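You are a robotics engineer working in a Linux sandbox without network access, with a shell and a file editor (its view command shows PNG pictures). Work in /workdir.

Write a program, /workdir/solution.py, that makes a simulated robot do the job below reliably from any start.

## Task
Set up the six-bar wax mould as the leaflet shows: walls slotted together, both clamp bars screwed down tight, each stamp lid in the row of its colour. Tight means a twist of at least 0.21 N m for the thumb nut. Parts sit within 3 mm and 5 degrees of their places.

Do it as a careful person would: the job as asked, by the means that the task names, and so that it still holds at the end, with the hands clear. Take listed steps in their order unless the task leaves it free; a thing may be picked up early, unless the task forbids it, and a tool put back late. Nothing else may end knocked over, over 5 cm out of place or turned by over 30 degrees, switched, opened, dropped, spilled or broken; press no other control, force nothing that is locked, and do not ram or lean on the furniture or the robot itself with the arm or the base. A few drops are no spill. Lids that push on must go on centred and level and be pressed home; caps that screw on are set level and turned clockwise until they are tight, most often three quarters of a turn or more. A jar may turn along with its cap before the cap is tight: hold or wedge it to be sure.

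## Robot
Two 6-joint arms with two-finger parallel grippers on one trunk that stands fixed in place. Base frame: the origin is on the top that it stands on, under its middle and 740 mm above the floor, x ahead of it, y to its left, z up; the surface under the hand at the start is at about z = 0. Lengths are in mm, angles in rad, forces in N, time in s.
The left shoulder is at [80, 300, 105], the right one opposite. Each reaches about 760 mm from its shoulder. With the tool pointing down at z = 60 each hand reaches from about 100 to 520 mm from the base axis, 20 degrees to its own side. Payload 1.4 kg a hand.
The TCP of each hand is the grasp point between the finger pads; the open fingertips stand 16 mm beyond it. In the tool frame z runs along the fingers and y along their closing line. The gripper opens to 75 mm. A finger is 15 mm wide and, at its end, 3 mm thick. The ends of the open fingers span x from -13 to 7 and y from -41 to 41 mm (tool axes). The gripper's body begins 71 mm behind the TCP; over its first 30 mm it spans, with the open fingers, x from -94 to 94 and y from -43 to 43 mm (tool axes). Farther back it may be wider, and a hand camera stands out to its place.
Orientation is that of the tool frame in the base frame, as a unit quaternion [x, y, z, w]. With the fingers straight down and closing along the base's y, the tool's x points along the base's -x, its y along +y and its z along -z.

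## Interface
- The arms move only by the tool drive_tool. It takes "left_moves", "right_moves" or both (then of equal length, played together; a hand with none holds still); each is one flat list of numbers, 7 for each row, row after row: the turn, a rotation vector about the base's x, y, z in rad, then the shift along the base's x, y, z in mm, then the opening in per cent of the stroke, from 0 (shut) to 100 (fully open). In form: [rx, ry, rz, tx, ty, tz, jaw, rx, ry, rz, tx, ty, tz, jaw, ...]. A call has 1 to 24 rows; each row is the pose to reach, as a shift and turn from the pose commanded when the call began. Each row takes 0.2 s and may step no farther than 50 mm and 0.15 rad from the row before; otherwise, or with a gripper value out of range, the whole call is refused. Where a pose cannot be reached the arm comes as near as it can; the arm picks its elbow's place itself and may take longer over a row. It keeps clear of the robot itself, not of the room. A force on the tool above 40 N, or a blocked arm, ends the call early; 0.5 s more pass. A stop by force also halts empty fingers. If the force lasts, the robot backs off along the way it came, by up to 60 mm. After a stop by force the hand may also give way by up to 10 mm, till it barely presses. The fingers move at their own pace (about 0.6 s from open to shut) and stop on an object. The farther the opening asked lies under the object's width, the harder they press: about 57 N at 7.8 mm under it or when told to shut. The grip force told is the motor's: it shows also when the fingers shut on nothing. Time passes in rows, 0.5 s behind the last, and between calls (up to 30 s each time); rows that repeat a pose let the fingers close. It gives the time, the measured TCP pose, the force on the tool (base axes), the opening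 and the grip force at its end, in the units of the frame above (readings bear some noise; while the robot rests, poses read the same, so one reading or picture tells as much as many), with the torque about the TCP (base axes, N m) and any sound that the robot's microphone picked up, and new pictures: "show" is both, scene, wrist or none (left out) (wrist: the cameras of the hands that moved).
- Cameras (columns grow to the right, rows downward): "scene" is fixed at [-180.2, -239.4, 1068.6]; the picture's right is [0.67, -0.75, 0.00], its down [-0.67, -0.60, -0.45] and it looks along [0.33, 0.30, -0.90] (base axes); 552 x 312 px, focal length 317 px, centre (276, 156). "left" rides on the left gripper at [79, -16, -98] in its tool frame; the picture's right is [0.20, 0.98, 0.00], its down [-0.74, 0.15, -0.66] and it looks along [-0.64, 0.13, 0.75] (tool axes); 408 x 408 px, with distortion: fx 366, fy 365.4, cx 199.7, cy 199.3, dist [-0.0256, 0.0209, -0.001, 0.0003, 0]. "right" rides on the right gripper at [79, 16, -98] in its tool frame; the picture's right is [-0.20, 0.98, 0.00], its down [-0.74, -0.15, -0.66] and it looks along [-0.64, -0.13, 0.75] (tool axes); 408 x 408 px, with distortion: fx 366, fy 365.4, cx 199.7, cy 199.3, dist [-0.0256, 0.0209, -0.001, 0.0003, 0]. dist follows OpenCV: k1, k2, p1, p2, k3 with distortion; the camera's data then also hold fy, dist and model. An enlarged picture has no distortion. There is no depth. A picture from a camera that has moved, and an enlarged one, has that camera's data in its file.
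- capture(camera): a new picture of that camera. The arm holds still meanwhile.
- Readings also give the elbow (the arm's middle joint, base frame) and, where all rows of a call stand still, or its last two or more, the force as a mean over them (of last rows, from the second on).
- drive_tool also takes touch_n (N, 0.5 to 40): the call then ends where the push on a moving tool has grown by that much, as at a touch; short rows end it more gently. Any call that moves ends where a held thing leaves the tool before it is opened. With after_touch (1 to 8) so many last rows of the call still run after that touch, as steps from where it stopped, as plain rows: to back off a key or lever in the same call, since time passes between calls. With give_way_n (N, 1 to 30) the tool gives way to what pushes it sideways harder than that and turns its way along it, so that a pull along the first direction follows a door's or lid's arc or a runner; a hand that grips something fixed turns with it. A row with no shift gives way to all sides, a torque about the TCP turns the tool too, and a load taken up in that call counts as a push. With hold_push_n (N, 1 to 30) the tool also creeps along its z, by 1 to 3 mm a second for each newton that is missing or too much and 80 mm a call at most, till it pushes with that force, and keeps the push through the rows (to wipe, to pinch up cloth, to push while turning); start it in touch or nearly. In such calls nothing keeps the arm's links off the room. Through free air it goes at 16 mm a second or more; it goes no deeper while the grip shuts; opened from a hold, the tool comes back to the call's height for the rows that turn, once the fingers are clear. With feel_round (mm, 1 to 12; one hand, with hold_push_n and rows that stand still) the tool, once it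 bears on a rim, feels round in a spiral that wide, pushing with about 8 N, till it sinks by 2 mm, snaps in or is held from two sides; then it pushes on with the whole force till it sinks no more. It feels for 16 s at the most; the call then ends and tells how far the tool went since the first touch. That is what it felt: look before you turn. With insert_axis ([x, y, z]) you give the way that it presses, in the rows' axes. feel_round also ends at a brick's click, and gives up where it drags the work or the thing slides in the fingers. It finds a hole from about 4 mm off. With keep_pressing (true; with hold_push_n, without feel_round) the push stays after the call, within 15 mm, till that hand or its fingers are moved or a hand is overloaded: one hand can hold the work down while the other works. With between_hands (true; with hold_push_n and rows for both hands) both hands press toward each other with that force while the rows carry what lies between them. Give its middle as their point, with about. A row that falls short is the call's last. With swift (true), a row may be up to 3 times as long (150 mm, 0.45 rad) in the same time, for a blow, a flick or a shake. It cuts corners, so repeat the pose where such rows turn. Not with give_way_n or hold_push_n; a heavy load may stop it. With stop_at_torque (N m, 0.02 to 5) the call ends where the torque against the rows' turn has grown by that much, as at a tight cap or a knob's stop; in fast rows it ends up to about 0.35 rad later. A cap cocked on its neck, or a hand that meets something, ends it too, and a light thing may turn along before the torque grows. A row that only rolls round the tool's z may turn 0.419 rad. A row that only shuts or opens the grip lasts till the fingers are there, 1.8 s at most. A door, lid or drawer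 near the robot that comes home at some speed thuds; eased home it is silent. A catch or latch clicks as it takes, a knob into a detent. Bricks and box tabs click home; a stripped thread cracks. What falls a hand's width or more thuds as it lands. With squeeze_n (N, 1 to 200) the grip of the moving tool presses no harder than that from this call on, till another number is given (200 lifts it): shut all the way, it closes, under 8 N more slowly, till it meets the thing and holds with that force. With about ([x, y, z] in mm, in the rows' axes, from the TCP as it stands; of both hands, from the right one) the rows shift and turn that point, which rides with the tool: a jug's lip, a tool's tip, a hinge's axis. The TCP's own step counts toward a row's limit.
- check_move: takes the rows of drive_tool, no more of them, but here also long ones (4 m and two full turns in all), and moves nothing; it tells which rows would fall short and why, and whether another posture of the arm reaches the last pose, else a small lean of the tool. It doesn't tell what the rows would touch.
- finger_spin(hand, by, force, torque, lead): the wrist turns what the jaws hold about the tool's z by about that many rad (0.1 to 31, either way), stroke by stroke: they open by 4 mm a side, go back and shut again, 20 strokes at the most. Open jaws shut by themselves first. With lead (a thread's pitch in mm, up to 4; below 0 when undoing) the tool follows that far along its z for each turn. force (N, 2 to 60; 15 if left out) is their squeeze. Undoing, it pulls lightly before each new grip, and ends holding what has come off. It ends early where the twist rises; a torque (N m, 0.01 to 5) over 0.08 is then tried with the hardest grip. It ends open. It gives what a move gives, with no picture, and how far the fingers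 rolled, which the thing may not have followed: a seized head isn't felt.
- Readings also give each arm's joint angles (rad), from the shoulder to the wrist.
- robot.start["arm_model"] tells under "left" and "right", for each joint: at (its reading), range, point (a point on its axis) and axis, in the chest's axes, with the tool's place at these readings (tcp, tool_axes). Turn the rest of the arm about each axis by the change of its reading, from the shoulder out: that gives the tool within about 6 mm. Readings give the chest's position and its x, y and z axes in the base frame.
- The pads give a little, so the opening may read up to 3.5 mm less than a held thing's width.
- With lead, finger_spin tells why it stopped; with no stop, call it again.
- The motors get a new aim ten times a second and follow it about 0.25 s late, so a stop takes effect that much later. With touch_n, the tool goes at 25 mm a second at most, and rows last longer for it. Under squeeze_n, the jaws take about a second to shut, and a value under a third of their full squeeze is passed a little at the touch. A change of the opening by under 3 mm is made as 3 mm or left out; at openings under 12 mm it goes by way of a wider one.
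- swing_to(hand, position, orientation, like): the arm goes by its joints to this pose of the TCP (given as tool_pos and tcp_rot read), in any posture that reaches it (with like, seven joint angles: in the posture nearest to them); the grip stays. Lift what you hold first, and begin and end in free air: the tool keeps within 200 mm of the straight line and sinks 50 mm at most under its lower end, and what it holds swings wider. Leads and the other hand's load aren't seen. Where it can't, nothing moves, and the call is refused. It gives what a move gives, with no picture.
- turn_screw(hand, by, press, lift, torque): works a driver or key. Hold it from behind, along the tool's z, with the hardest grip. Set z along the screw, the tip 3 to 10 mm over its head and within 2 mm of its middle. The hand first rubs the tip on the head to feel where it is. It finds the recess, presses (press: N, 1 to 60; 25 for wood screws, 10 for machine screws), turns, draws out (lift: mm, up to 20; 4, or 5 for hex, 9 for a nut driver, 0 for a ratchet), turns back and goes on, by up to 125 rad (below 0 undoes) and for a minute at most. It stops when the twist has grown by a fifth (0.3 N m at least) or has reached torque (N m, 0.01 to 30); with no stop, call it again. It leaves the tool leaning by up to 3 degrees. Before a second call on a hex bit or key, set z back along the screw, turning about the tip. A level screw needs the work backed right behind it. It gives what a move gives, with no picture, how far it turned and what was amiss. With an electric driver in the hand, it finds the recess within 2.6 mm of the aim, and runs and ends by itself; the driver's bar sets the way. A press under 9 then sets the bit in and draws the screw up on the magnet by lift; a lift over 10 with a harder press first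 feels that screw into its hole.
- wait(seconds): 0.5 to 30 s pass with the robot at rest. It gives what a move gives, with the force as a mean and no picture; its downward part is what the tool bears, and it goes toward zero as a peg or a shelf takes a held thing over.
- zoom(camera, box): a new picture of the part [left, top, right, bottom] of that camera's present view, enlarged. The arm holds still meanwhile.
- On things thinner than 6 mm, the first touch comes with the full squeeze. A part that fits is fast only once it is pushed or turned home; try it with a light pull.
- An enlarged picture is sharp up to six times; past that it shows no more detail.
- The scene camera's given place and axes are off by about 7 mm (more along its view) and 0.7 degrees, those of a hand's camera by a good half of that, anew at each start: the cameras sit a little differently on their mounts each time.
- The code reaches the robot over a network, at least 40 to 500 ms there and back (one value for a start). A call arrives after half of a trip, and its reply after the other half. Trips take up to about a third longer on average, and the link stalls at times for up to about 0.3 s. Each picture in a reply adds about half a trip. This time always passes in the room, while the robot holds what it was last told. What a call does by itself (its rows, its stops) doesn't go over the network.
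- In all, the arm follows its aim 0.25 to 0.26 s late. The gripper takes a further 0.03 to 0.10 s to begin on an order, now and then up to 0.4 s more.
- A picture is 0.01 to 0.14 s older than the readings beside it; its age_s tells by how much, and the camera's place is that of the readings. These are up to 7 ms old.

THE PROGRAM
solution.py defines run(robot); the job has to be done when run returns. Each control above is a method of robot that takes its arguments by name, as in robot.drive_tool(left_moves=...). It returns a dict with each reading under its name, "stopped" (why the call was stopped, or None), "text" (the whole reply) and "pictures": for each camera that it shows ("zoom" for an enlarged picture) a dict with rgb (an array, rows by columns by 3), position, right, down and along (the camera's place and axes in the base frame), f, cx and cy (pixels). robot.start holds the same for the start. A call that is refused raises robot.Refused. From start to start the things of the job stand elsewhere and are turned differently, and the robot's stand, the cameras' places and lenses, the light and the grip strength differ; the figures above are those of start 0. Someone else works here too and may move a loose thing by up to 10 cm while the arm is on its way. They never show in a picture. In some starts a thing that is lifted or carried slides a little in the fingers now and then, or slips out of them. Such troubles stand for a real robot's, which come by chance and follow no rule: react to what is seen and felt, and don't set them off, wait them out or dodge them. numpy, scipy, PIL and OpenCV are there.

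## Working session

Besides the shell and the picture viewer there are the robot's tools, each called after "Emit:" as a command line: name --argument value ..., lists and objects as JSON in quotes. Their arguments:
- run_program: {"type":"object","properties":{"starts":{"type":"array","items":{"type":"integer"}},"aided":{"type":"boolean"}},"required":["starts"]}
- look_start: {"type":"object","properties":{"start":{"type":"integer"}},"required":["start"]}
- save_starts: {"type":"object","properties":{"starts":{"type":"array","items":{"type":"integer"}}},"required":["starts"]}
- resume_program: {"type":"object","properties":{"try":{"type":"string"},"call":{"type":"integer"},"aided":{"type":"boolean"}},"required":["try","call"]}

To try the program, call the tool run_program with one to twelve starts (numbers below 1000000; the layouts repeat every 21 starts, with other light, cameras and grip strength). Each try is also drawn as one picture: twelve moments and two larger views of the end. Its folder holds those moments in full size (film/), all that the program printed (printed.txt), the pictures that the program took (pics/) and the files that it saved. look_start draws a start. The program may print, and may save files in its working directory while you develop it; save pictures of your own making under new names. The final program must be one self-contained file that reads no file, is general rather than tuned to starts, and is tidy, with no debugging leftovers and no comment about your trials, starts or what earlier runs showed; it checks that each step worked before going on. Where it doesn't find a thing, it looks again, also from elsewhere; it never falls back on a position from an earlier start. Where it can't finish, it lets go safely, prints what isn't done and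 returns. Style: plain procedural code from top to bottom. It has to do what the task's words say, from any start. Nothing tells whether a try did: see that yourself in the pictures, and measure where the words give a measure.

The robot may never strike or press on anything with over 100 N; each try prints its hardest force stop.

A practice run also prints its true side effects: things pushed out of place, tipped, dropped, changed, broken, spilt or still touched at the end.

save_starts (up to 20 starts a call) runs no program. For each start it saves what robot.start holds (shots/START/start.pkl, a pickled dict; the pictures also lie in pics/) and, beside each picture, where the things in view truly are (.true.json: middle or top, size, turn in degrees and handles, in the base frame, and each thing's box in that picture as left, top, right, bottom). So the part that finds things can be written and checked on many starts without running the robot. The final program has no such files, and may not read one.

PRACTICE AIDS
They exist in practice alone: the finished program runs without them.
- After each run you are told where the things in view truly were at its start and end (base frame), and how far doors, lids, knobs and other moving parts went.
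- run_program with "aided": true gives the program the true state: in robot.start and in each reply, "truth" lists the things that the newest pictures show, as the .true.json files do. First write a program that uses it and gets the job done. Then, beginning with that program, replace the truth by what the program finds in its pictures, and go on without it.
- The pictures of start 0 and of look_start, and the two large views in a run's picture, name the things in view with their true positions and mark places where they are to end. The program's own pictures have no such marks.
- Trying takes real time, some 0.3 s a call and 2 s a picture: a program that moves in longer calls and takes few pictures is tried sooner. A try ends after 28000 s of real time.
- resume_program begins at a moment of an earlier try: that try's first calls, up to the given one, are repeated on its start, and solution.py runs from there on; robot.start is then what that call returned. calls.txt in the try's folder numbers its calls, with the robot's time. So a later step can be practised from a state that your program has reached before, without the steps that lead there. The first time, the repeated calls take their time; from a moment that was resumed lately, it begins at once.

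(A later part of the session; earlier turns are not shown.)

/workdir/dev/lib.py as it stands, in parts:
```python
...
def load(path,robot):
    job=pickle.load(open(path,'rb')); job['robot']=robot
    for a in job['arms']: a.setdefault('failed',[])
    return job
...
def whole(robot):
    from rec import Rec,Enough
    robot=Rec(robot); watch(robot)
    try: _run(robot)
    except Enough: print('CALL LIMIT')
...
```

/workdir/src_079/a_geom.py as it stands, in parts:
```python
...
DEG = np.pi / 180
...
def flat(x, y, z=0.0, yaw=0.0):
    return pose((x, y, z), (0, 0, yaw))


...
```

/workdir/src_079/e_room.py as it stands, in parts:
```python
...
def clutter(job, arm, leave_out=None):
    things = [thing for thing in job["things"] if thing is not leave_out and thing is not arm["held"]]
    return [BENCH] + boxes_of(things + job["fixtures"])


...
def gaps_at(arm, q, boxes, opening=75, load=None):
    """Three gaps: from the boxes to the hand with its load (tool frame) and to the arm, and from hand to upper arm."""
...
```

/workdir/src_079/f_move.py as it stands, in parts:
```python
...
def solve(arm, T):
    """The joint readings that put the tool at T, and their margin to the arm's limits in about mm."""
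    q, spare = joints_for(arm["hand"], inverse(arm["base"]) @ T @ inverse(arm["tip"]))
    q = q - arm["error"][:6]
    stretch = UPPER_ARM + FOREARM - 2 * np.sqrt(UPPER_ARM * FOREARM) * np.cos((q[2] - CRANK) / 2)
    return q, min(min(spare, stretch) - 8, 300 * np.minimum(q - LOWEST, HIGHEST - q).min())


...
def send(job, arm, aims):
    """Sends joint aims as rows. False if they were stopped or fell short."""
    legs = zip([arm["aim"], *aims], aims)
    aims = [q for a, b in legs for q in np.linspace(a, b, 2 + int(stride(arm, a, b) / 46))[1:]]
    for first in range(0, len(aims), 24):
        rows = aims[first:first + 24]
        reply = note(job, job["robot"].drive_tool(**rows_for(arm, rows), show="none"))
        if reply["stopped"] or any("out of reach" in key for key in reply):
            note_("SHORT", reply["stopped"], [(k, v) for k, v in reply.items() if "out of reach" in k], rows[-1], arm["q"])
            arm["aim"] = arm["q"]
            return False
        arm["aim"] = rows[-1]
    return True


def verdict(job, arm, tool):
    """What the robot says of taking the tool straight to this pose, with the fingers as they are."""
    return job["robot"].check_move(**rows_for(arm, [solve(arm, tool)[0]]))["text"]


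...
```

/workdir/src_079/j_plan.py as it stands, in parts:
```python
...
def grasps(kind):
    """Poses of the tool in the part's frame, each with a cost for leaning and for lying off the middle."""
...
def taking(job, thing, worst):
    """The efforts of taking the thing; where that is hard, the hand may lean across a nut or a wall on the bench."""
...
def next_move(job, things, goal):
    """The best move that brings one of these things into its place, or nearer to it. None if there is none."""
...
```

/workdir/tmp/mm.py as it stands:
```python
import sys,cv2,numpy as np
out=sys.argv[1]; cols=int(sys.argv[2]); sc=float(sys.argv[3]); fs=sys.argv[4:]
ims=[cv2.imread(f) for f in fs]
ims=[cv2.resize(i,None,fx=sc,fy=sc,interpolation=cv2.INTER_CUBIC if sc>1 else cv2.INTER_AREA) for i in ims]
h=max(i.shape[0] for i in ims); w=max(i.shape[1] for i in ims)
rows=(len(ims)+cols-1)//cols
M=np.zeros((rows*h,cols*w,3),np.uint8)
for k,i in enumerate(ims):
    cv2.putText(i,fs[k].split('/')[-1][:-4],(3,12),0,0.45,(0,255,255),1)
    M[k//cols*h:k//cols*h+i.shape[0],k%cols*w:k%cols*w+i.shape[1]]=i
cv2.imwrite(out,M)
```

View /workdir/runs/079_start253612/film.png

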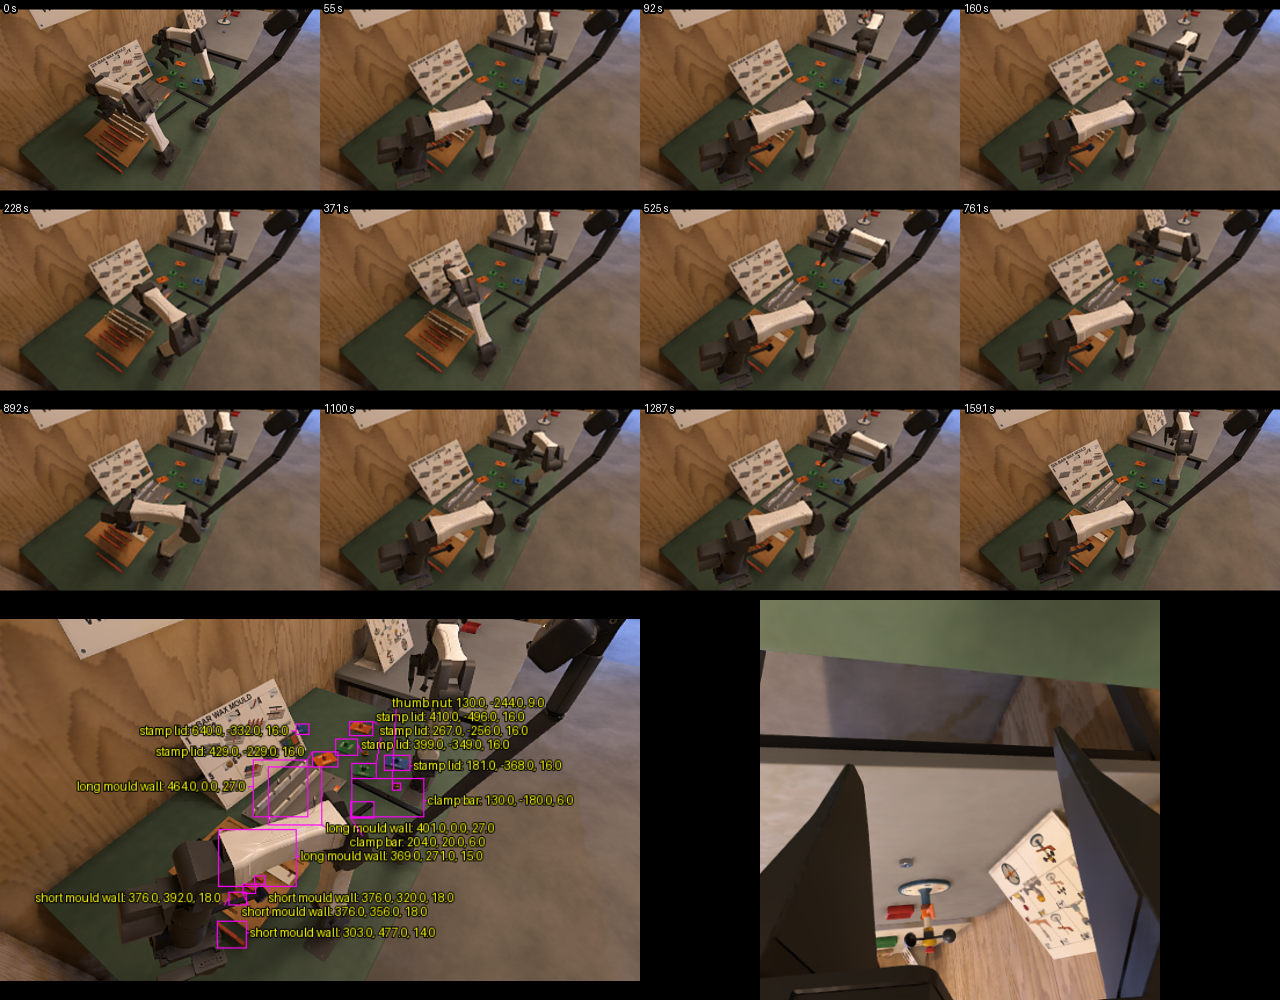

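```bash
cd /workdir; R=runs/079_start253612; ls $R; ls $R/pics | wc -l; ls $R/pics | grep png | tr '\n' ' ' | cut -c1-3000; awk '{print $4}' $R/calls.txt | uniq -c | awk '{printf "%s:%s ",$2,$1}' | sed 's/drive_tool/D/g; s/capture/C/g; s/check_move/K/g; s/swing_to/S/g' | cut -c1-3000
```

```text
calls.txt
film
film.png
pics
printed.txt
solution.py
636
000_left.png 000_right.png 000_scene.png 001_left.png 002_right.png 007_left.png 013_right.png 016_right.png 020_right.png 023_right.png 029_left.png 032_left.png 036_left.png 043_right.png 047_right.png 050_right.png 054_right.png 057_right.png 061_right.png 065_right.png 068_right.png 072_right.png 075_right.png 079_right.png 084_right.png 089_right.png 093_right.png 096_right.png 1002_left.png 1005_left.png 1008_left.png 100_right.png 1011_left.png 1014_left.png 1017_left.png 1020_left.png 1023_left.png 1026_left.png 1029_left.png 1032_left.png 1035_left.png 1038_left.png 103_right.png 1041_left.png 1044_left.png 1047_left.png 1051_left.png 1057_left.png 1060_left.png 1063_left.png 1066_left.png 1069_left.png 1072_left.png 1075_left.png 1078_left.png 107_right.png 1081_left.png 1086_left.png 110_right.png 114_right.png 117_right.png 120_right.png 124_right.png 131_right.png 134_right.png 139_left.png 142_left.png 145_left.png 149_left.png 152_left.png 155_left.png 159_left.png 162_left.png 165_left.png 168_left.png 172_left.png 176_left.png 180_left.png 183_left.png 186_left.png 189_left.png 193_left.png 196_left.png 199_left.png 202_left.png 206_left.png 209_left.png 212_left.png 216_left.png 222_left.png 226_left.png 231_left.png 239_left.png 243_left.png 258_left.png 262_left.png 266_left.png 270_left.png 278_left.png 283_left.png 287_left.png 291_left.png 297_left.png 301_left.png 315_left.png 319_right.png 322_right.png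 325_right.png 329_right.png 332_right.png 335_right.png 338_right.png 341_right.png 344_right.png 347_right.png 350_right.png 355_right.png 358_right.png 362_right.png 365_right.png 368_right.png 372_right.png 375_right.png 378_right.png 381_right.png 384_right.png 387_right.png 390_right.png 393_right.png 397_right.png 400_right.png 403_right.png 406_right.png 409_right.png 412_right.png 415_right.png 420_left.png 423_left.png 427_right.png 430_right.png 433_right.png 436_right.png 440_right.png 443_right.png 446_right.png 449_right.png 452_right.png 455_right.png 458_right.png 461_right.png 464_right.png 468_right.png 471_right.png 474_right.png 477_right.png 480_right.png 483_right.png 487_right.png 490_right.png 493_right.png 497_right.png 500_right.png 503_right.png 506_right.png 509_right.png 512_right.png 515_right.png 518_right.png 521_right.png 524_right.png 527_right.png 531_right.png 534_right.png 537_right.png 540_right.png 543_right.png 546_right.png 549_right.png 553_right.png 558_right.png 562_right.png 565_right.png 568_right.png 571_right.png 574_right.png 579_left.png 582_left.png 585_left.png 588_left.png 591_left.png 594_left.png 597_left.png 600_left.png 603_left.png 606_left.png 609_left.png 612_left.png 615_left.png 619_left.png 622_left.png 625_left.png 628_left.png 631_left.png 634_left.png 637_left.png 641_left.png 644_left.png 647_left.png 651_left.png 654_left.png 657_left.png 660_left.png 663_left.png 666_left.png 669_left.png 672_left.png 675_left.png 678_left.png 681_left.png 684_left.png 687
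C:2 D:2 wait:1 C:1 D:2 wait:1 C:1 D:1 wait:1 C:1 D:1 wait:1 C:1 D:1 wait:1 C:1 D:2 wait:1 C:1 D:1 wait:1 C:1 D:1 wait:1 C:1 D:3 wait:1 C:1 D:1 wait:1 C:1 D:1 wait:1 C:1 D:1 wait:1 C:1 D:1 wait:1 C:1 D:1 wait:1 C:1 D:1 wait:1 C:1 D:1 wait:1 C:1 D:1 wait:1 C:1 D:1 wait:1 C:1 D:1 wait:1 C:1 D:2 wait:1 C:1 D:2 wait:1 C:1 D:1 wait:1 C:1 D:1 wait:1 C:1 D:1 wait:1 C:1 D:1 wait:1 C:1 D:1 wait:1 C:1 D:1 wait:1 C:1 D:1 wait:1 C:1 D:1 wait:1 C:1 D:1 wait:1 C:1 D:1 wait:1 C:1 D:3 wait:1 C:1 D:1 wait:1 C:1 D:2 wait:1 C:1 D:1 wait:1 C:1 D:1 wait:1 C:1 D:1 wait:1 C:1 D:1 wait:1 C:1 D:1 wait:1 C:1 D:1 wait:1 C:1 D:1 wait:1 C:1 D:1 wait:1 C:1 D:1 wait:1 C:1 D:1 wait:1 C:1 D:2 wait:1 C:1 D:1 wait:1 C:1 D:1 wait:1 C:1 D:1 wait:1 C:1 D:1 wait:1 C:1 D:1 wait:1 C:1 D:1 wait:1 C:1 D:1 wait:1 C:1 D:1 wait:1 C:1 D:1 wait:1 C:1 D:1 wait:1 C:1 D:1 wait:1 C:1 D:1 wait:1 C:1 D:3 wait:1 C:1 K:1 D:1 wait:1 C:1 D:2 wait:1 C:1 D:6 wait:1 C:1 D:1 wait:1 C:1 D:12 wait:1 C:1 D:2 wait:1 C:1 K:1 D:1 wait:1 C:1 D:1 wait:1 C:1 D:6 wait:1 C:1 D:2 wait:1 C:1 K:1 D:1 wait:1 C:1 D:2 wait:1 C:1 D:4 wait:1 C:1 D:1 wait:1 C:1 D:11 wait:1 C:1 D:2 wait:1 C:1 D:1 wait:1 C:1 D:1 wait:1 C:1 D:1 wait:1 C:1 D:1 wait:1 C:1 D:1 wait:1 C:1 D:1 wait:1 C:1 D:1 wait:1 C:1 D:1 wait:1 C:1 D:1 wait:1 C:1 D:1 wait:1 C:1 D:2 wait:1 C:1 D:1 wait:1 C:1 D:2 wait:1 C:1 D:1 wait:1 C:1 D:1 wait:1 C:1 D:1 wait:1 C:1 D:1 wait:1 C:1 D:1 wait:1 C:1 D:1 wait:1 C:1 D:1 wait:1 C:1 D:1 wait:1 C:1 D:1 wait:1 C:1 D:1 wait:1 C:1 D:1 wait:1 C:1 D:1 wait:1 C:1 D:1 wait:1 C:1 D:1 wait:1 C:1 D:1 wait:1 C:1 D:1 wait:1 C:1 D:1 wait:1 C:1 D:2 wait:1 C:1 D:1 wait:1 C:1 D:2 wait:1 C:1 D:1 wait:1 C:1 D:1 wait:1 C:1 D:1 wait:1 C:1 D:1 wait:1 C:1 D:1 wait:1 C:1 D:1 wait:1 C:1 D:1 wait:1 C:1 D:1 wait:1 C:1 D:1 wait:1 C:1 D:1 wait:1 C:1 D:1 wait:1 C:1 D:1 wait:1 C:1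 D:1 wait:1 C:1 D:1 wait:1 C:1 D:1 wait:1 C:1 D:1 wait:1 C:1 D:1 wait:1 C:1 D:1 wait:1 C:1 D:2 wait:1 C:1 D:1 wait:1 C:1 D:1 wait:1 C:1 D:1 wait:1 C:1 D:1 wait:1 C:1 D:1 wait:1 C:1 D:1 wait:1 C:1 D:1 wait:1 C:1 D:1 wait:1 C:1 D:1 wait:1 C:1 D:1 wait:1 C:1 D:1 wait:1 C:1 D:1 wait:1 C:1 D:1 wait:1 C:1 D:1 wait:1 C:1 D:1 wait:1 C:1 D:1 wait:1 C:1 D:1 wait:1 C:1 D:1 wait:1 C:1 D:1 wait:1 C:1 D:1 wait:1 C:1 D:2 wait:1 C:1 D:2 wait:1 C:1 D:2 wait:1 C:1 D:1 wait:1 C:1 D:1 wait:1 C:1 D:1 wait:1 C:1 D:1 wait:1 C:1 D:2 wait:1 C:1 D:1 wait:1 C:1 D:1 wait:1 C:1 D:1 wait:1 C:1 D:1 wait:1 C:1 D:1 wait:1 C:1 D:1 wait:1 C:1 D:1 wait:1 C:1 D:1 wait:1 C:1 D:1 wait:1 C:1 D:1 wait:1 C:1 D:1 wait:1 C:1 D:1 wait:1 C:1 D:1 wait:1 C:1 D:1 wait:1 C:1 D:1 wait:1 C:1 D:1 wait:1 C:1 D:1 wait:1 C:1 D:1 wait:1 C:1 D:1 wait:1 C:1 D:2 wait:1 C:1 D:1 wait:1 C:1 D:1 wait:1 C:1 D:1 wait:1 C:1 D:1 wait:1 C:1 D:1 wait:1 C:1 D:1 wait:1 C:1 D:1 wait:1 C:1 D:1 wait:1 C:1 D:1 wait:1 C:1 D:1 wait:1 C:1 D:1 wait:1 C:1 D:1 wait:1 C:1 D:1 wait:1 C:1 D:1 wait:1 C:1 D:1 wait:1 C:1 D:1 wait:1 C:1 D:1 wait:1 C:1 D:1 wait:1 C:1 D:1 wait:1 C:1 D:1 wait:1 C:1 D:1 wait:1 C:1 D:1 wait:1 C:1 D:2 wait:1 C:1 D:3 wait:1 C:1 D:1 wait:1 C
```

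```bash
cd /workdir && R=runs/079_start253612/pics; python3 tmp/mm.py tmp/a.png 4 0.8 $R/262_left.png $R/266_left.png $R/270_left.png $R/278_left.png $R/283_left.png $R/287_left.png $R/291_left.png $R/297_left.png $R/301_left.png $R/315_left.png $R/420_left.png $R/423_left.png; sed -n 250,318p runs/079_start253612/calls.txt | awk '{printf "%s %s %s | ",$1,$2,$4}'
```

```text
250 424.4 drive_tool | 251 426.1 drive_tool | 252 427.2 wait | 253 427.2 capture | 254 428.6 drive_tool | 255 431.0 drive_tool | 256 436.5 drive_tool | 257 438.1 drive_tool | 258 439.1 wait | 259 439.2 capture | 260 441.5 drive_tool | 261 442.5 wait | 262 442.6 capture | 263 443.8 drive_tool | 264 444.8 drive_tool | 265 445.8 drive_tool | 266 451.2 drive_tool | 267 456.2 drive_tool | 268 459.6 drive_tool | 269 460.6 drive_tool | 270 461.7 drive_tool | 271 464.1 drive_tool | 272 467.1 drive_tool | 273 468.4 drive_tool | 274 469.5 wait | 275 469.5 capture | 276 475.5 drive_tool | 277 480.1 drive_tool | 278 481.1 wait | 279 481.2 capture | 280 485.9 drive_tool | 281 487.0 wait | 282 487.1 capture | 283 489.1 drive_tool | 284 490.1 wait | 285 490.2 capture | 286 492.5 drive_tool | 287 493.6 wait | 288 493.6 capture | 289 496.2 drive_tool | 290 497.3 wait | 291 497.3 capture | 292 500.4 drive_tool | 293 501.4 wait | 294 501.5 capture | 295 504.0 drive_tool | 296 505.1 wait | 297 505.2 capture | 298 507.7 drive_tool | 299 508.8 wait | 300 508.8 capture | 301 511.4 drive_tool | 302 512.5 wait | 303 512.5 capture | 304 514.3 drive_tool | 305 515.3 wait | 306 515.4 capture | 307 517.3 drive_tool | 308 518.4 wait | 309 518.4 capture | 310 524.9 drive_tool | 311 528.9 drive_tool | 312 529.9 wait | 313 530.0 capture | 314 531.9 drive_tool | 315 533.0 wait | 316 533.0 capture | 317 539.9 drive_tool | 318 541.7 drive_tool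 | 
```

View /workdir/tmp/a.png

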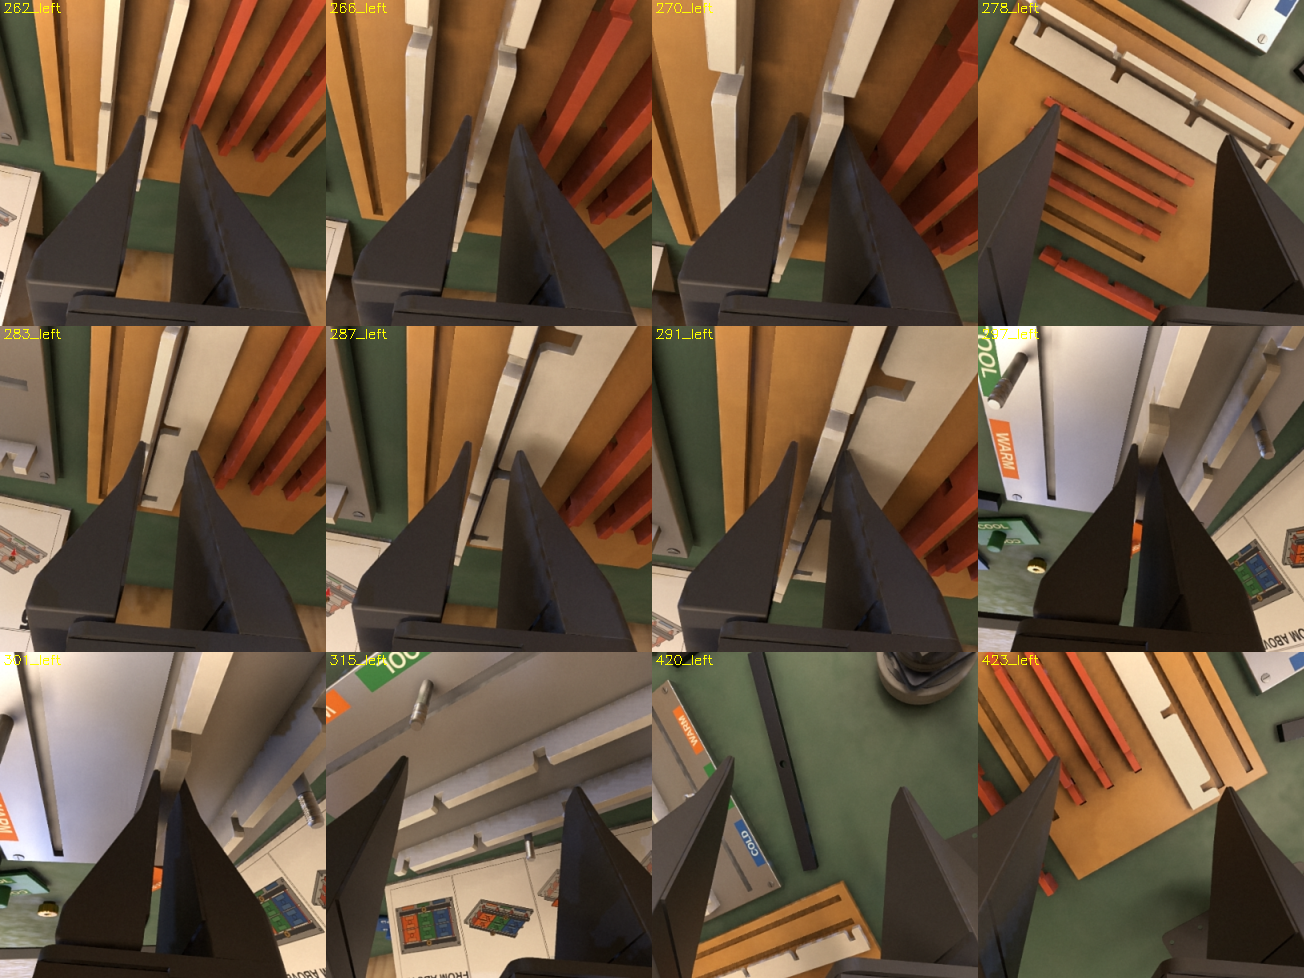

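```bash
cd /workdir && cat dev/whole.py; grep -n "Enough" -B3 -A3 dev/rec.py | head -60; cat src/e_room.py
```

```text
import sys; sys.path.insert(0,'/workdir/dev')
import lib
def run(robot): lib.whole(robot)
1-"""Development wrapper: records every call."""
2-import pickle
3:class Enough(Exception): pass
4-class Rec:
5-    limit=4000; trace=True
6-    def __init__(s,robot): s.r=robot; s.start=robot.start; s.Refused=robot.Refused; s.n=0; s.truth={}; s.note(robot.start); s.last=robot.start
--
11-        f=getattr(s.r,name)
12-        def g(**k):
13-            s.n+=1
14:            if s.n>s.limit: raise Enough()
15-            o=f(**k); s.last=o
16-            if o.get('truth') is not None: s.note(o)
17-            if o.get('stopped'): print(s.n,'STOPPED',name,o['stopped'][:110]); open('log.txt','a').write('%d STOPPED %s\n'%(s.n,o['stopped']))


# ---------------------------------------------------------------- shapes, for keeping clear

FINGER_Z = np.array([-58.0, -30.0, -12.4, 16.0])
FINGER_FAR, FINGER_NEAR = np.array([-67.0, -44.0, -29.5, -7.0]), np.array([11.0, 8.0, 7.2, 6.3])
FINGER_BACK = np.array([28.0, 14.0, 7.3, 2.9])


def finger_outline():
    """What the hand's camera shows of the fully open fingers."""
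    line = np.array([(-50.4, 39.4, -38), (-7.3, 37.5, 14.6), (5.7, 37.5, 15.9), (6.35, 40.3, 15.9),
                     (7.15, 44.8, -12.35), (7.9, 51.4, -30)])
    return join([edge(a, b, -UP, -UP) for side in (line, line * [1, -1, 1]) for a, b in zip(side, side[1:])])


def finger_points(opening, heights, grown=0.0, apart=100.0):
    points = []
    for z in heights:
        far, near, back = (np.interp(z, FINGER_Z, side) for side in (FINGER_FAR, FINGER_NEAR, FINGER_BACK))
        for x in np.linspace(far - grown, near + grown, 2 + int((near - far) / apart)):
            points += [(x, opening / 2 - grown, z), (x, opening / 2 + back + grown, z)]
    return np.array(points)


@cache
def hand_screen(opening):
    """What the hand hides from its own camera."""
    pieces = [solid(finger_points(opening, heights, 1.2) * [1, side, 1])
              for side in (1, -1) for heights in ((17.2, -12.4), (-12, -30), (-29.6, -58))]
    return join(pieces + [block((-94, 14), (-60, 60), (-110, -57))])


@cache
def hand_points(opening):
    carriage = corners_of((-84, -45, 10), (opening / 2, opening / 2 + 26), (-57, -76))
    finger = np.vstack([finger_points(opening, (16, 10, 4, -3, -12, -21, -30, -44), apart=7), carriage])
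    body = corners_of((-94, -60, -25, 8), (-46, 0, 46), (-71, -100))
    camera = [(x, y, z) for x, z in ((92, -85), (105, -102), (82, -122), (45, -115)) for y in (-30, 0, 30)]
    return np.vstack([finger, finger * [1, -1, 1], body, camera])


def box(T, xs, ys, zs):
    low, high = np.array([xs, ys, zs], float).T
    return T @ pose((low + high) / 2), (high - low) / 2


def rod(start, end, radius):
    way = np.subtract(end, start)
    turn = Rotation.align_vectors([way], [UP])[0].as_rotvec()
    return box(pose(start, turn), (-radius, radius), (-radius, radius), (-radius / 2, np.linalg.norm(way) + radius / 2))


BOXES = {
    "plate": [((-109.5, 109.5), (-164.7, 164.7), (0, PLATE_TOP)),
              *(((x - 4, x + 4), (-4, 4), (0, STUD_TOP)) for x in STUDS)],
    "rack": [((-186, 138), (188, 446), (0, 9))],
    "leaflet": [((0, 130), (-208, 208), (0, 306))],
    "room": [((400, 900), (-2000, 2000), (0, 2000)), ((-2000, 2000), (740, 1200), (0, 2000))],
    "long wall": [((-151, 151), (-4, 4), (0, 34))],
    "short wall": [((-89, 89), (-4, 4), (0, 22)), ((-67.4, 67.4), (-4, 4), (0, 28))],
    "bar": [((-147, 147), (-10, 10), (0, 12))],
    "nut": [((-12, 12), (-12, 12), (0, 17))],
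    "lid": [((-43.5, 43.5), (-30, 30), (0, 10)), ((-9, 9), (-9, 9), (0, 32))],
    "flat long wall": [((-151, 151), (-17, 17), (0, 8))],
    "flat short wall": [((-89, 89), (-14, 14), (0, 8))],
    "upturned nut": [((-12, 12), (-12, 12), (0, 11)), ((-7, 7), (-7, 7), (0, 17))],
    "rolled nut": [((-5.4, 5.4), (-12, 12), (0, 27)), ((-11.6, 0), (-7, 7), (6, 21))],
    "leaning nut": [((-3, 11), (-12, 12), (0, 21)), ((-14, 0), (-7, 7), (12, 28))],
}
BENCH = box(np.eye(4), (-2000, 2000), (-2000, 2000), (-500, 0))
TRUNK = [box(np.eye(4), (-48, 42), (-45, 45), (0, 85)), rod((0, 0, 85), (-158, 0, 548), 28)]
TRUNK += [box(pose(foot(hand)), (-42, 42), (-side, side), (-105, top))
          for hand in HANDS for side, top in ((44, 55), (65, -55), (85, -75), (102, -95))]


@cache
def part_points(kind):
    sides = [[np.linspace(a, b, 2 + int((b - a) / 25)) for a, b in size] for size in BOXES[kind]]
    return np.vstack([corners_of(*side) for side in sides])


def distances(points, boxes):
    """From each point to the nearest box; below zero inside."""
    frames, halves = np.array([T for T, _ in boxes]), np.array([half for _, half in boxes])
    beyond = np.abs((points - frames[:, None, :3, 3]) @ frames[:, :3, :3]) - halves[:, None]
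    return (np.linalg.norm(np.maximum(beyond, 0), axis=2) + np.minimum(beyond.max(2), 0)).min(0)


def body_of(arm, q):
    """Where the arm's joints and its tool truly are at the joint readings q."""
    bends, tool = links(arm["hand"], q + arm["error"][:6])
    return carry(arm["base"], bends), arm["base"] @ tool @ arm["tip"]


def other_arm(job, arm):
    return job["arms"][1 - HANDS.index(arm["hand"])]


def parked(arm):
    return TUCKED + [1.1 * SIDE[arm["hand"]], 0, 0, 0, 0, 0]


def boxes_of(things):
    return [box(thing["T"], *size) for thing in things for size in BOXES[thing["kind"]]]


def arm_boxes(arm, q):
    """The arm's three links and its hand."""
    bends, tool = body_of(arm, q)
    return [rod(a, b, 45) for a, b in zip(bends, bends[1:])] + [box(tool, (-94, 105), (-70, 70), (-170, 16))]


def robot_boxes(job, arm):
    """The trunk and the other arm, which is parked unless it holds something."""
    other = other_arm(job, arm)
    return TRUNK + arm_boxes(other, parked(other) if other["held"] is None else other["q"])


def clutter(job, arm, leave_out=None):
    things = [thing for thing in job["things"] if thing is not leave_out and thing is not arm["held"]]
    return [BENCH] + boxes_of(things + job["fixtures"])


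def obstacles(job, arm):
    return clutter(job, arm) + robot_boxes(job, arm)


def gaps_at(arm, q, boxes, opening=75, load=None):
    """Three gaps: from the boxes to the hand with its load (tool frame) and to the arm, and from hand to upper arm."""
    bends, tool = body_of(arm, q)
    points = hand_points(round(opening))
    points = carry(tool, points if load is None else np.vstack([points, load]))
    spine = np.vstack([np.linspace(bends[1], bends[2], 7), np.linspace(bends[3], carry(tool, (-OFFSET, 0, -110)), 3)])
    upper = bends[1] - bends[0]
    along = np.clip((points - bends[0]) @ upper / UPPER_ARM ** 2, 0, 1)
    own = np.linalg.norm(points - bends[0] - np.outer(along, upper), axis=1).min() - 55
    gaps = distances(np.vstack([points, spine]), boxes)
    return np.array([gaps[:len(points)].min(), gaps[len(points):].min() - 45, own])


def room_at(arm, q, boxes, opening=75, load=None):
    return gaps_at(arm, q, boxes, opening, load).min()
```

```bash
cd /workdir && cat > solution.py <<'E'
import sys; sys.path.insert(0,'/workdir/dev')
import lib, rec
rec.Rec.limit=345
def run(robot): lib.whole(robot)
E
sed -n 1,147p dev/lib.py | grep -n "def \|DEV" | head -50
```

```text
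4:def wrap(angle, period=2*np.pi): return (angle+period/2)%period-period/2
5:def draw(view,bodies,scale=2,spacing=5,cols=((0,255,255),(255,0,255),(255,255,0),(0,255,0))):
12:def sheet(ims,cols,out='/workdir/tmp/a.png',scale=1):
18:def label(im,t):
20:def shots(run):
27:def toolT(last,h):
29:def rough_fingers(op,m=2):
33:        def ring(z,x0,x1,t): return [(x,s*y,z) for x in (x0-m,x1+m) for y in (h-m,h+t+m)]
37:def measure(items,build,P0,free,names,iters=4,others=lambda i:[],fixed_sigma=(3,1),damp=1e-2,pose_prior=1e-3):
61:def survey_views(s,run='013'):
68:def true_things(V):
74:def new_job(robot):
77:def save(job,name=None):
80:def load(path,robot):
84:def truth_report(job,truth):
92:def retone(v):
94:def lastck(run):
98:_fit=fit; DEV={'robot':None,'k':0,'on':False}
99:def fit(views,model,guess,doubts,others=()):
101:    if DEV['on']:
102:        os.makedirs('fits',exist_ok=True); DEV['k']+=1
105:        t='%d %s met %.2f n %d off %.1f x %.2f'%(DEV['robot'].n,name,r['met'],r['count'],0,r['across'])
106:        cv2.imwrite('fits/%04d_%03d_%s.jpg'%(DEV['robot'].n,DEV['k'],name.replace(' ','')),label(im,t))
108:        pickle.dump(dict(view={k:v for k,v in views[0].items() if k not in ('tone','arm','colours','open')},model=name if name!='mould' else model,guess=guess,doubts=doubts,others=others,r=r),open('fits/%04d_%03d.pkl'%(DEV['robot'].n,DEV['k']),'wb')) if DEV.get('pk') else 0
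110:def watch(robot,pk=False): DEV.update(robot=robot,on=True,pk=pk)
111:def peek(job,arm,target,dist=260,slope=45,boxes=((0,0,408,408),(140,110,270,240)),name='peek',bearing=None,extra=()):
127:def resync(job,start):
133:def note_(*a):
135:    open('log.txt','a').write('%d   %s\n'%(DEV['robot'].n,t))
136:def note_sighting(kind,found,suit):
137:    if DEV['on'] and (kind in FALLEN or DEV.get('sight')): note_('sighting',kind,found['T'][:3,3].round(),'yaw %.0f met %.2f suit %.2f loose %.1f'%(yaw_of(found['T'])/DEG,found['met'],suit,found['loose']))
138:def note_views(job,views):
141:def note_move(job,m,goal):
143:    note_('MOVE',m['thing']['kind'],m['start'][:2,3].round(),'->',goal[:2,3],'relay %s'%m['end'][:2,3] if m['relay'] else '','cost %.1f'%m['cost'],m['arm']['hand'],'spot %.0f tilt %.0f bank %.0f head %.0f'%(m['grasp'][0,3],np.arcsin(-m['grasp'][2,0])/DEG,np.arcsin(m['grasp'][2,1])/DEG,(yaw_of(m['start']@m['grasp'])/DEG+180)%360),'t %.0f'%(_time.time()-DEV.setdefault('t0',_time.time())))
144:def note_outcome(job,m,o):
```

Emit:
run_program --starts '[253612]' --aided true

```text
start 253612: the program ran to its end; ended at 568 s after 345 calls; force stops 0; side effects: cast cross is still touched; picture: runs/080_start253612/film.png
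truly, at the start (base frame, mm): long mould wall middle [376.0, 212.0, 21.0], turned 0.0 degrees; long mould wall middle [376.0, 248.0, 21.0], turned 0.0 degrees; long mould wall middle [376.0, 284.0, 21.0], turned 0.0 degrees; short mould wall middle [376.0, 320.0, 18.0], turned 0.0 degrees; short mould wall middle [376.0, 356.0, 18.0], turned 0.0 degrees; short mould wall middle [376.0, 392.0, 18.0], turned 0.0 degrees; short mould wall middle [303.0, 477.0, 14.0], turned 0.0 degrees; clamp bar middle [204.0, 20.0, 6.0], turned -105.0 degrees; clamp bar middle [130.0, -180.0, 6.0], turned 177.0 degrees; stamp lid middle [640.0, -332.0, 16.0], turned 50.0 degrees; stamp lid middle [181.0, -368.0, 16.0], turned -168.0 degrees; stamp lid middle [399.0, -349.0, 16.0], turned -87.0 degrees; stamp lid middle [267.0, -256.0, 16.0], turned -162.0 degrees; stamp lid middle [429.0, -229.0, 16.0], turned 61.0 degrees; stamp lid middle [410.0, -496.0, 16.0], turned 8.0 degrees; thumb nut middle [130.0, -244.0, 9.0], turned 139.0 degrees
truly, at the end (base frame, mm): long mould wall middle [464.0, 0.0, 27.0], turned -90.0 degrees; long mould wall middle [338.0, 0.0, 27.0], turned -90.0 degrees; long mould wall middle [401.0, 0.0, 27.0], turned -90.0 degrees; short mould wall middle [399.0, -46.0, 63.0], turned 0.0 degrees; short mould wall middle [376.0, 356.0, 18.0], turned 0.0 degrees; short mould wall middle [376.0, 392.0, 18.0], turned 0.0 degrees; short mould wall middle [400.0, -134.0, 30.0], turned 0.0 degrees; clamp bar middle [204.0, 20.0, 6.0], turned -105.0 degrees; clamp bar middle [130.0, -180.0, 6.0], turned 177.0 degrees; stamp lid middle [181.0, -368.0, 16.0], turned -168.0 degrees; stamp lid middle [399.0, -349.0, 16.0], turned -87.0 degrees; stamp lid middle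 [267.0, -256.0, 16.0], turned -162.0 degrees; stamp lid middle [410.0, -496.0, 16.0], turned 8.0 degrees; thumb nut middle [130.0, -244.0, 9.0], turned 139.0 degrees; leaflet middle [644.0, -42.0, 133.0], turned -96.0 degrees
CALL LIMIT
```

```bash
cd /workdir && cp tmp/final_079.py solution.py; ls runs/080_start253612 | grep ck; sed -n 74,84p dev/lib.py; cat > tmp/f1.py <<'E'
import sys; sys.path.insert(0,'/workdir/dev')
from lib import *
import lib,glob,re
cks=sorted(glob.glob('/workdir/runs/080_start253612/ck_*.pkl'),key=lambda f:int(re.findall(r'ck_(\d+)',f)[0]))
for ck in cks:
    job=load(ck,None)
    print(ck,[(t['kind'],t['T'][:3,3].round(1),t['set']) for t in job['things'] if 'wall' in t['kind']])
E
python3 tmp/f1.py
```

```text
ck_193.pkl
ck_227.pkl
ck_259.pkl
ck_293.pkl
ck_323.pkl
def new_job(robot):
    job={'robot':robot,'arms':[new_arm(robot,h) for h in HANDS],'mould':MODELS['plate'],'things':[]}
    suppose(job,flat(300,0)); return job
def save(job,name=None):
    j={k:v for k,v in job.items() if k!='robot'}
    pickle.dump(j,open(name or 'ck_%d.pkl'%job['robot'].n,'wb'))
def load(path,robot):
    job=pickle.load(open(path,'rb')); job['robot']=robot
    for a in job['arms']: a.setdefault('failed',[])
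    return job
def truth_report(job,truth):
/workdir/runs/080_start253612/ck_193.pkl [('short wall', array([377.3, 391.6,   4. ]), False), ('short wall', array([377.5, 355.6,   4. ]), False), ('short wall', array([376.4, 321.4,   4. ]), False), ('short wall', array([303.6, 479.1,   0. ]), False), ('long wall', array([376.2, 247.3,   4. ]), False), ('long wall', array([376.1, 211.3,   4. ]), False), ('long wall', array([376.2, 283.4,   4. ]), False)]
/workdir/runs/080_start253612/ck_227.pkl [('short wall', array([377.3, 391.6,   4. ]), False), ('short wall', array([377.5, 355.6,   4. ]), False), ('short wall', array([376.4, 321.4,   4. ]), False), ('short wall', array([303.6, 479.1,   0. ]), False), ('long wall', array([376.2, 247.3,   4. ]), False), ('long wall', array([464.7,  -0.4,  10. ]), True), ('long wall', array([376.2, 283.4,   4. ]), False)]
/workdir/runs/080_start253612/ck_259.pkl [('short wall', array([377.3, 391.6,   4. ]), False), ('short wall', array([377.5, 355.6,   4. ]), False), ('short wall', array([376.4, 321.4,   4. ]), False), ('short wall', array([303.6, 479.1,   0. ]), False), ('long wall', array([376.2, 247.3,   4. ]), False), ('long wall', array([464.7,  -0.4,  10. ]), True), ('long wall', array([401.6,  -0.3,  10. ]), True)]
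/workdir/runs/080_start253612/ck_293.pkl [('short wall', array([377.3, 391.6,   4. ]), False), ('short wall', array([377.5, 355.6,   4. ]), False), ('short wall', array([376.4, 321.4,   4. ]), False), ('short wall', array([303.6, 479.1,   0. ]), False), ('long wall', array([338.4,  -0.3,  10. ]), True), ('long wall', array([464.7,  -0.4,  10. ]), True), ('long wall', array([401.6,  -0.3,  10. ]), True)]
/workdir/runs/080_start253612/ck_323.pkl [('short wall', array([377.3, 391.6,   4. ]), False), ('short wall', array([377.5, 355.6,   4. ]), False), ('short wall', array([376.4, 321.4,   4. ]), False), ('short wall', array([ 401.4, -135.5,   16. ]), True), ('long wall', array([338.4,  -0.3,  10. ]), True), ('long wall', array([464.7,  -0.4,  10. ]), True), ('long wall', array([401.6,  -0.3,  10. ]), True)]
```

```bash
cd /workdir && cat > tmp/f1.py <<'E'
import sys; sys.path.insert(0,'/workdir/dev')
from lib import *
import lib,glob,re,json,time
class Fake:
    n=0
    def check_move(s,**k): return {'text':'ok'}
job=load('/workdir/runs/080_start253612/ck_259.pkl',Fake())
lib.verdict=lambda *a,**k:'ok'
lib.park=lambda *a,**k:None
lib.set_jaw=lambda *a,**k:None
w=[t for t in job['things'] if t['kind']=='long wall' and not t['set']][0]
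for yaw in (0,180):
    w.update(kind='flat long wall',T=flat(369,271,11,yaw*DEG),level=11.0)
    takes=taking(job,w,np.inf)
    print(yaw,np.isfinite(takes['table']).sum(),takes['least'].min())
    m=next_move(job,[w],flat(-63,0,10,90*DEG))
    print(None if m is None else (m['cost'],m['relay'],m['arm']['hand']))
    arm=job['arms'][0]
    around=clutter(job,arm,w)
    for g,c in grasps('flat long wall')[::6]:
        tool=w['T']@g; q,sp=solve(arm,tool)
        print(g[0,3].round(),round(np.arcsin(-g[2,0])/DEG),round(sp),gaps_at(arm,q,around,44).round(1))
    break
E
python3 tmp/f1.py; cat runs/079_start253612/pics/278_left.json; cat src/g_sight.py
```

```text
0 72 0.43506905938994433
(np.float64(0.6611559839669456), False, 'left')
-85.0 -40 -12 [-1.6 26.  43.9]
-90.0 -10 121 [ 4.  64.  44.3]
-94.0 20 141 [ 4.  84.1  4.2]
-95.0 -40 -253 [ 4.  40.7 27.3]
-90.0 -10 -286 [ 4.  76.7 34.1]
-86.0 20 -311 [ 4.  83.8 81.6]
-65.0 -40 -28 [-1.6 26.  46.4]
-70.0 -10 115 [ 4.  64.  58.8]
-74.0 20 159 [ 4.  80.9 23.8]
-75.0 -40 -272 [ 4. 36. 42.]
-70.0 -10 -293 [ 4.  76.7 53.4]
-66.0 20 -314 [ 4.  80.8 98.7]
-15.0 -40 -79 [-1.5 27.5 35. ]
-20.0 -10 95 [ 4.  64.  88.6]
-24.0 20 210 [ 4.  80.5 73.3]
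-25.0 -40 -296 [ 4.  31.7 84. ]
-20.0 -10 -305 [  4.   66.2 102.3]
-16.0 20 -319 [  4.   80.5 136.4]
25.0 -40 -146 [ 4.  31.7  2.5]
20.0 -10 71 [  4.   64.3 103. ]
16.0 20 199 [  4.   80.5 113. ]
15.0 -40 -306 [  3.2  30.9 120.6]
20.0 -10 -311 [  4.   64.  141.8]
24.0 20 -322 [  4.   80.5 155.9]
75.0 -40 -209 [-1.5 26.3 -6. ]
70.0 -10 27 [  4.   75.1 100.8]
66.0 20 156 [  4.   80.5 157.4]
65.0 -40 -314 [ -1.7  25.9 168.1]
70.0 -10 -316 [  4.   64.  186.5]
74.0 20 -325 [  4.   80.5 162.5]
95.0 -40 -208 [-4.1 23.6 -6.1]
90.0 -10 2 [ 4.  76.7 88.3]
86.0 20 138 [  4.   81.4 172.2]
85.0 -40 -316 [ -1.7  25.9 187.3]
90.0 -10 -318 [  4.   64.  201.9]
94.0 20 -326 [  4.   81.6 157.8]
{"position": [373.9, 286.3, 337.2], "right": [-0.8577, -0.5142, -0.0045], "down": [-0.5088, 0.8471, 0.1534], "along": [-0.0751, 0.1339, -0.9881], "f": 366.0, "cx": 199.7, "cy": 199.3, "fy": 365.4, "dist": [-0.0256, 0.0209, -0.001, 0.0003, 0], "model": "radial", "age_s": 0.039}

# ---------------------------------------------------------------- looking, and learning the arms' errors

FINGERS = finger_outline()
VIEW_DISTANCES = (380, 330, 280, 470)


def arm_scatter():
    """The covariance of an arm's errors. The readings put the fingertips right where the hand is straight ahead."""
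    at_joints = [0.4 * DEG] * 3 + [2.4 * DEG] * 3
    at_foot, at_tool = [1.5, 1.5, 4] + [0.4 * DEG] * 3, [1, 1.5, 2.5] + [0.6 * DEG] * 3
    sigmas = np.diag(at_joints + at_foot + at_tool)
    sigmas[6:9, 3:6] = -jacobian("left", np.array([0, 0.44, 1.35, 1.35, 0, 0]))[:3, 3:] @ sigmas[3:6, 3:6]
    return sigmas @ sigmas.T


ERROR_SCATTER = block_diag(np.diag([20, 20, 2 * DEG]) ** 2, arm_scatter(), arm_scatter())


def hang(view):
    """Puts the view's camera and hand where the arm's errors, as now known, say that they were."""
    view["tool"] = tool_of(view["arm"], view["q"])
    view["T"] = view["tool"] @ view["arm"]["mount"]
    view["blind"] = [(hand_screen(view["opening"]), view["tool"])]
    return view


def look(job, arm):
    note(job, job["robot"].wait(seconds=0.5))
    view = make_view(job["robot"].capture(camera=arm["hand"])["pictures"][arm["hand"]], None)
    view.update(arm=arm, q=arm["q"], opening=round(arm["opening"]))
    return hang(view)


def find_mount(job, arm):
    """Places the camera on the hand by where it shows the open fingers."""
    picture = job["robot"].capture(camera=arm["hand"])["pictures"][arm["hand"]]
    doubts = doubt(np.eye(4), arm["mount"], [4] * 3, [0.25] * 3)
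    found = fit([make_view(picture, arm["mount"])], FINGERS, np.eye(4), doubts)
    if found["met"] > 0.88:
        arm["mount"] = inverse(found["T"]) @ arm["mount"]
    return found["met"] > 0.88


def believe(job, errors, scatter):
    """Takes these as the plate's place (x, y, yaw) and the two arms' errors, and their covariance."""
    job["errors"], job["scatter"] = errors, (scatter + scatter.T) / 2
    job["plate"] = flat(*errors[:2], 0, errors[2])
    for arm, error in zip(job["arms"], errors[3:].reshape(2, -1)):
        set_error(arm, error)


def plate_seen(view, errors):
    """Where the plate would seem to be in this view, if the errors were these."""
    arm = dict(view["arm"])
    set_error(arm, errors[3:].reshape(2, -1)[HANDS.index(arm["hand"])])
    return view["tool"] @ inverse(tool_of(arm, view["q"])) @ flat(errors[0], errors[1], 0, errors[2])


def sight_mould(job, view, others=()):
    """Fits the mould in the view and takes one Kalman step. Returns where the mould seems to be, or None."""
    errors, plate = job["errors"], job["plate"]
    scatter = job["scatter"] + ERROR_SCATTER / 100 ** 2
    steps = np.eye(len(errors)) * 1e-5
    effect = np.column_stack([gap(plate, plate_seen(view, errors + step)) / 1e-5 for step in steps])
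    stray = doubt(plate, view["tool"], [1.0] * 3, [0.25] * 3)
    found = fit([view], job["mould"], plate, np.hstack([effect @ np.linalg.cholesky(scatter), stray]), others)
    if found["met"] < 0.7 or found["across"] < 0.45 or found["count"] < 100:
        return None
    gain = scatter @ effect.T @ np.linalg.inv(effect @ scatter @ effect.T + stray @ stray.T + 4 * found["cov"])
    believe(job, errors + gain @ gap(plate, found["T"]), scatter - gain @ effect @ scatter)
    seen = inverse(view["T"]) @ found["T"]
    return hang(view)["T"] @ seen


def viewpoints(job, arm, target, distances, across):
    """Free joint angles from which the camera shows the target: from above, or aslant along the heading `across`."""
    slopes, bearings, options = (90, 75, 60, 45), np.arange(0, 360, 30) * DEG, []
    if across is not None:
        slopes, bearings = (42, 50, 58), across + np.array([0, -15, 15, -30, 30, 150, 165, 180, 195, 210]) * DEG
    for distance, slope, bearing, roll in product(set(distances), slopes, bearings, range(-120, 121, 30)):
        if slope < 90 or roll == 0:
            camera = pose(target) @ attitude(bearing, (90 - slope) * DEG) @ pose(turn=(0, 0, (90 + roll) * DEG))
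            camera = camera @ pose((0, 0, -distance), (-0.15, 0, 0))
            q, spare = solve(arm, camera @ inverse(arm["mount"]))
            if spare > 0 and q[0] * SIDE[arm["hand"]] > -1.6:
                cost = abs(slope - slopes[0]) / 25 + abs(distance - distances[0]) / 50
                options.append((cost + 0.3 * np.abs(q - arm["q"]).sum(), q))
    boxes = obstacles(job, arm)
    for _, q in sorted(options, key=lambda option: option[0]):
        if room_at(arm, q, boxes) > 35:
            yield q


def view_of(job, arm, target, distances=VIEW_DISTANCES, across=None):
    """Goes to where the camera shows the target, and looks. None if there is no such place."""
    for q in islice(viewpoints(job, arm, target, distances, across), 3):
        if travel(job, arm, q):
            set_jaw(job, arm, 75)
            return look(job, arm)
    return None
```

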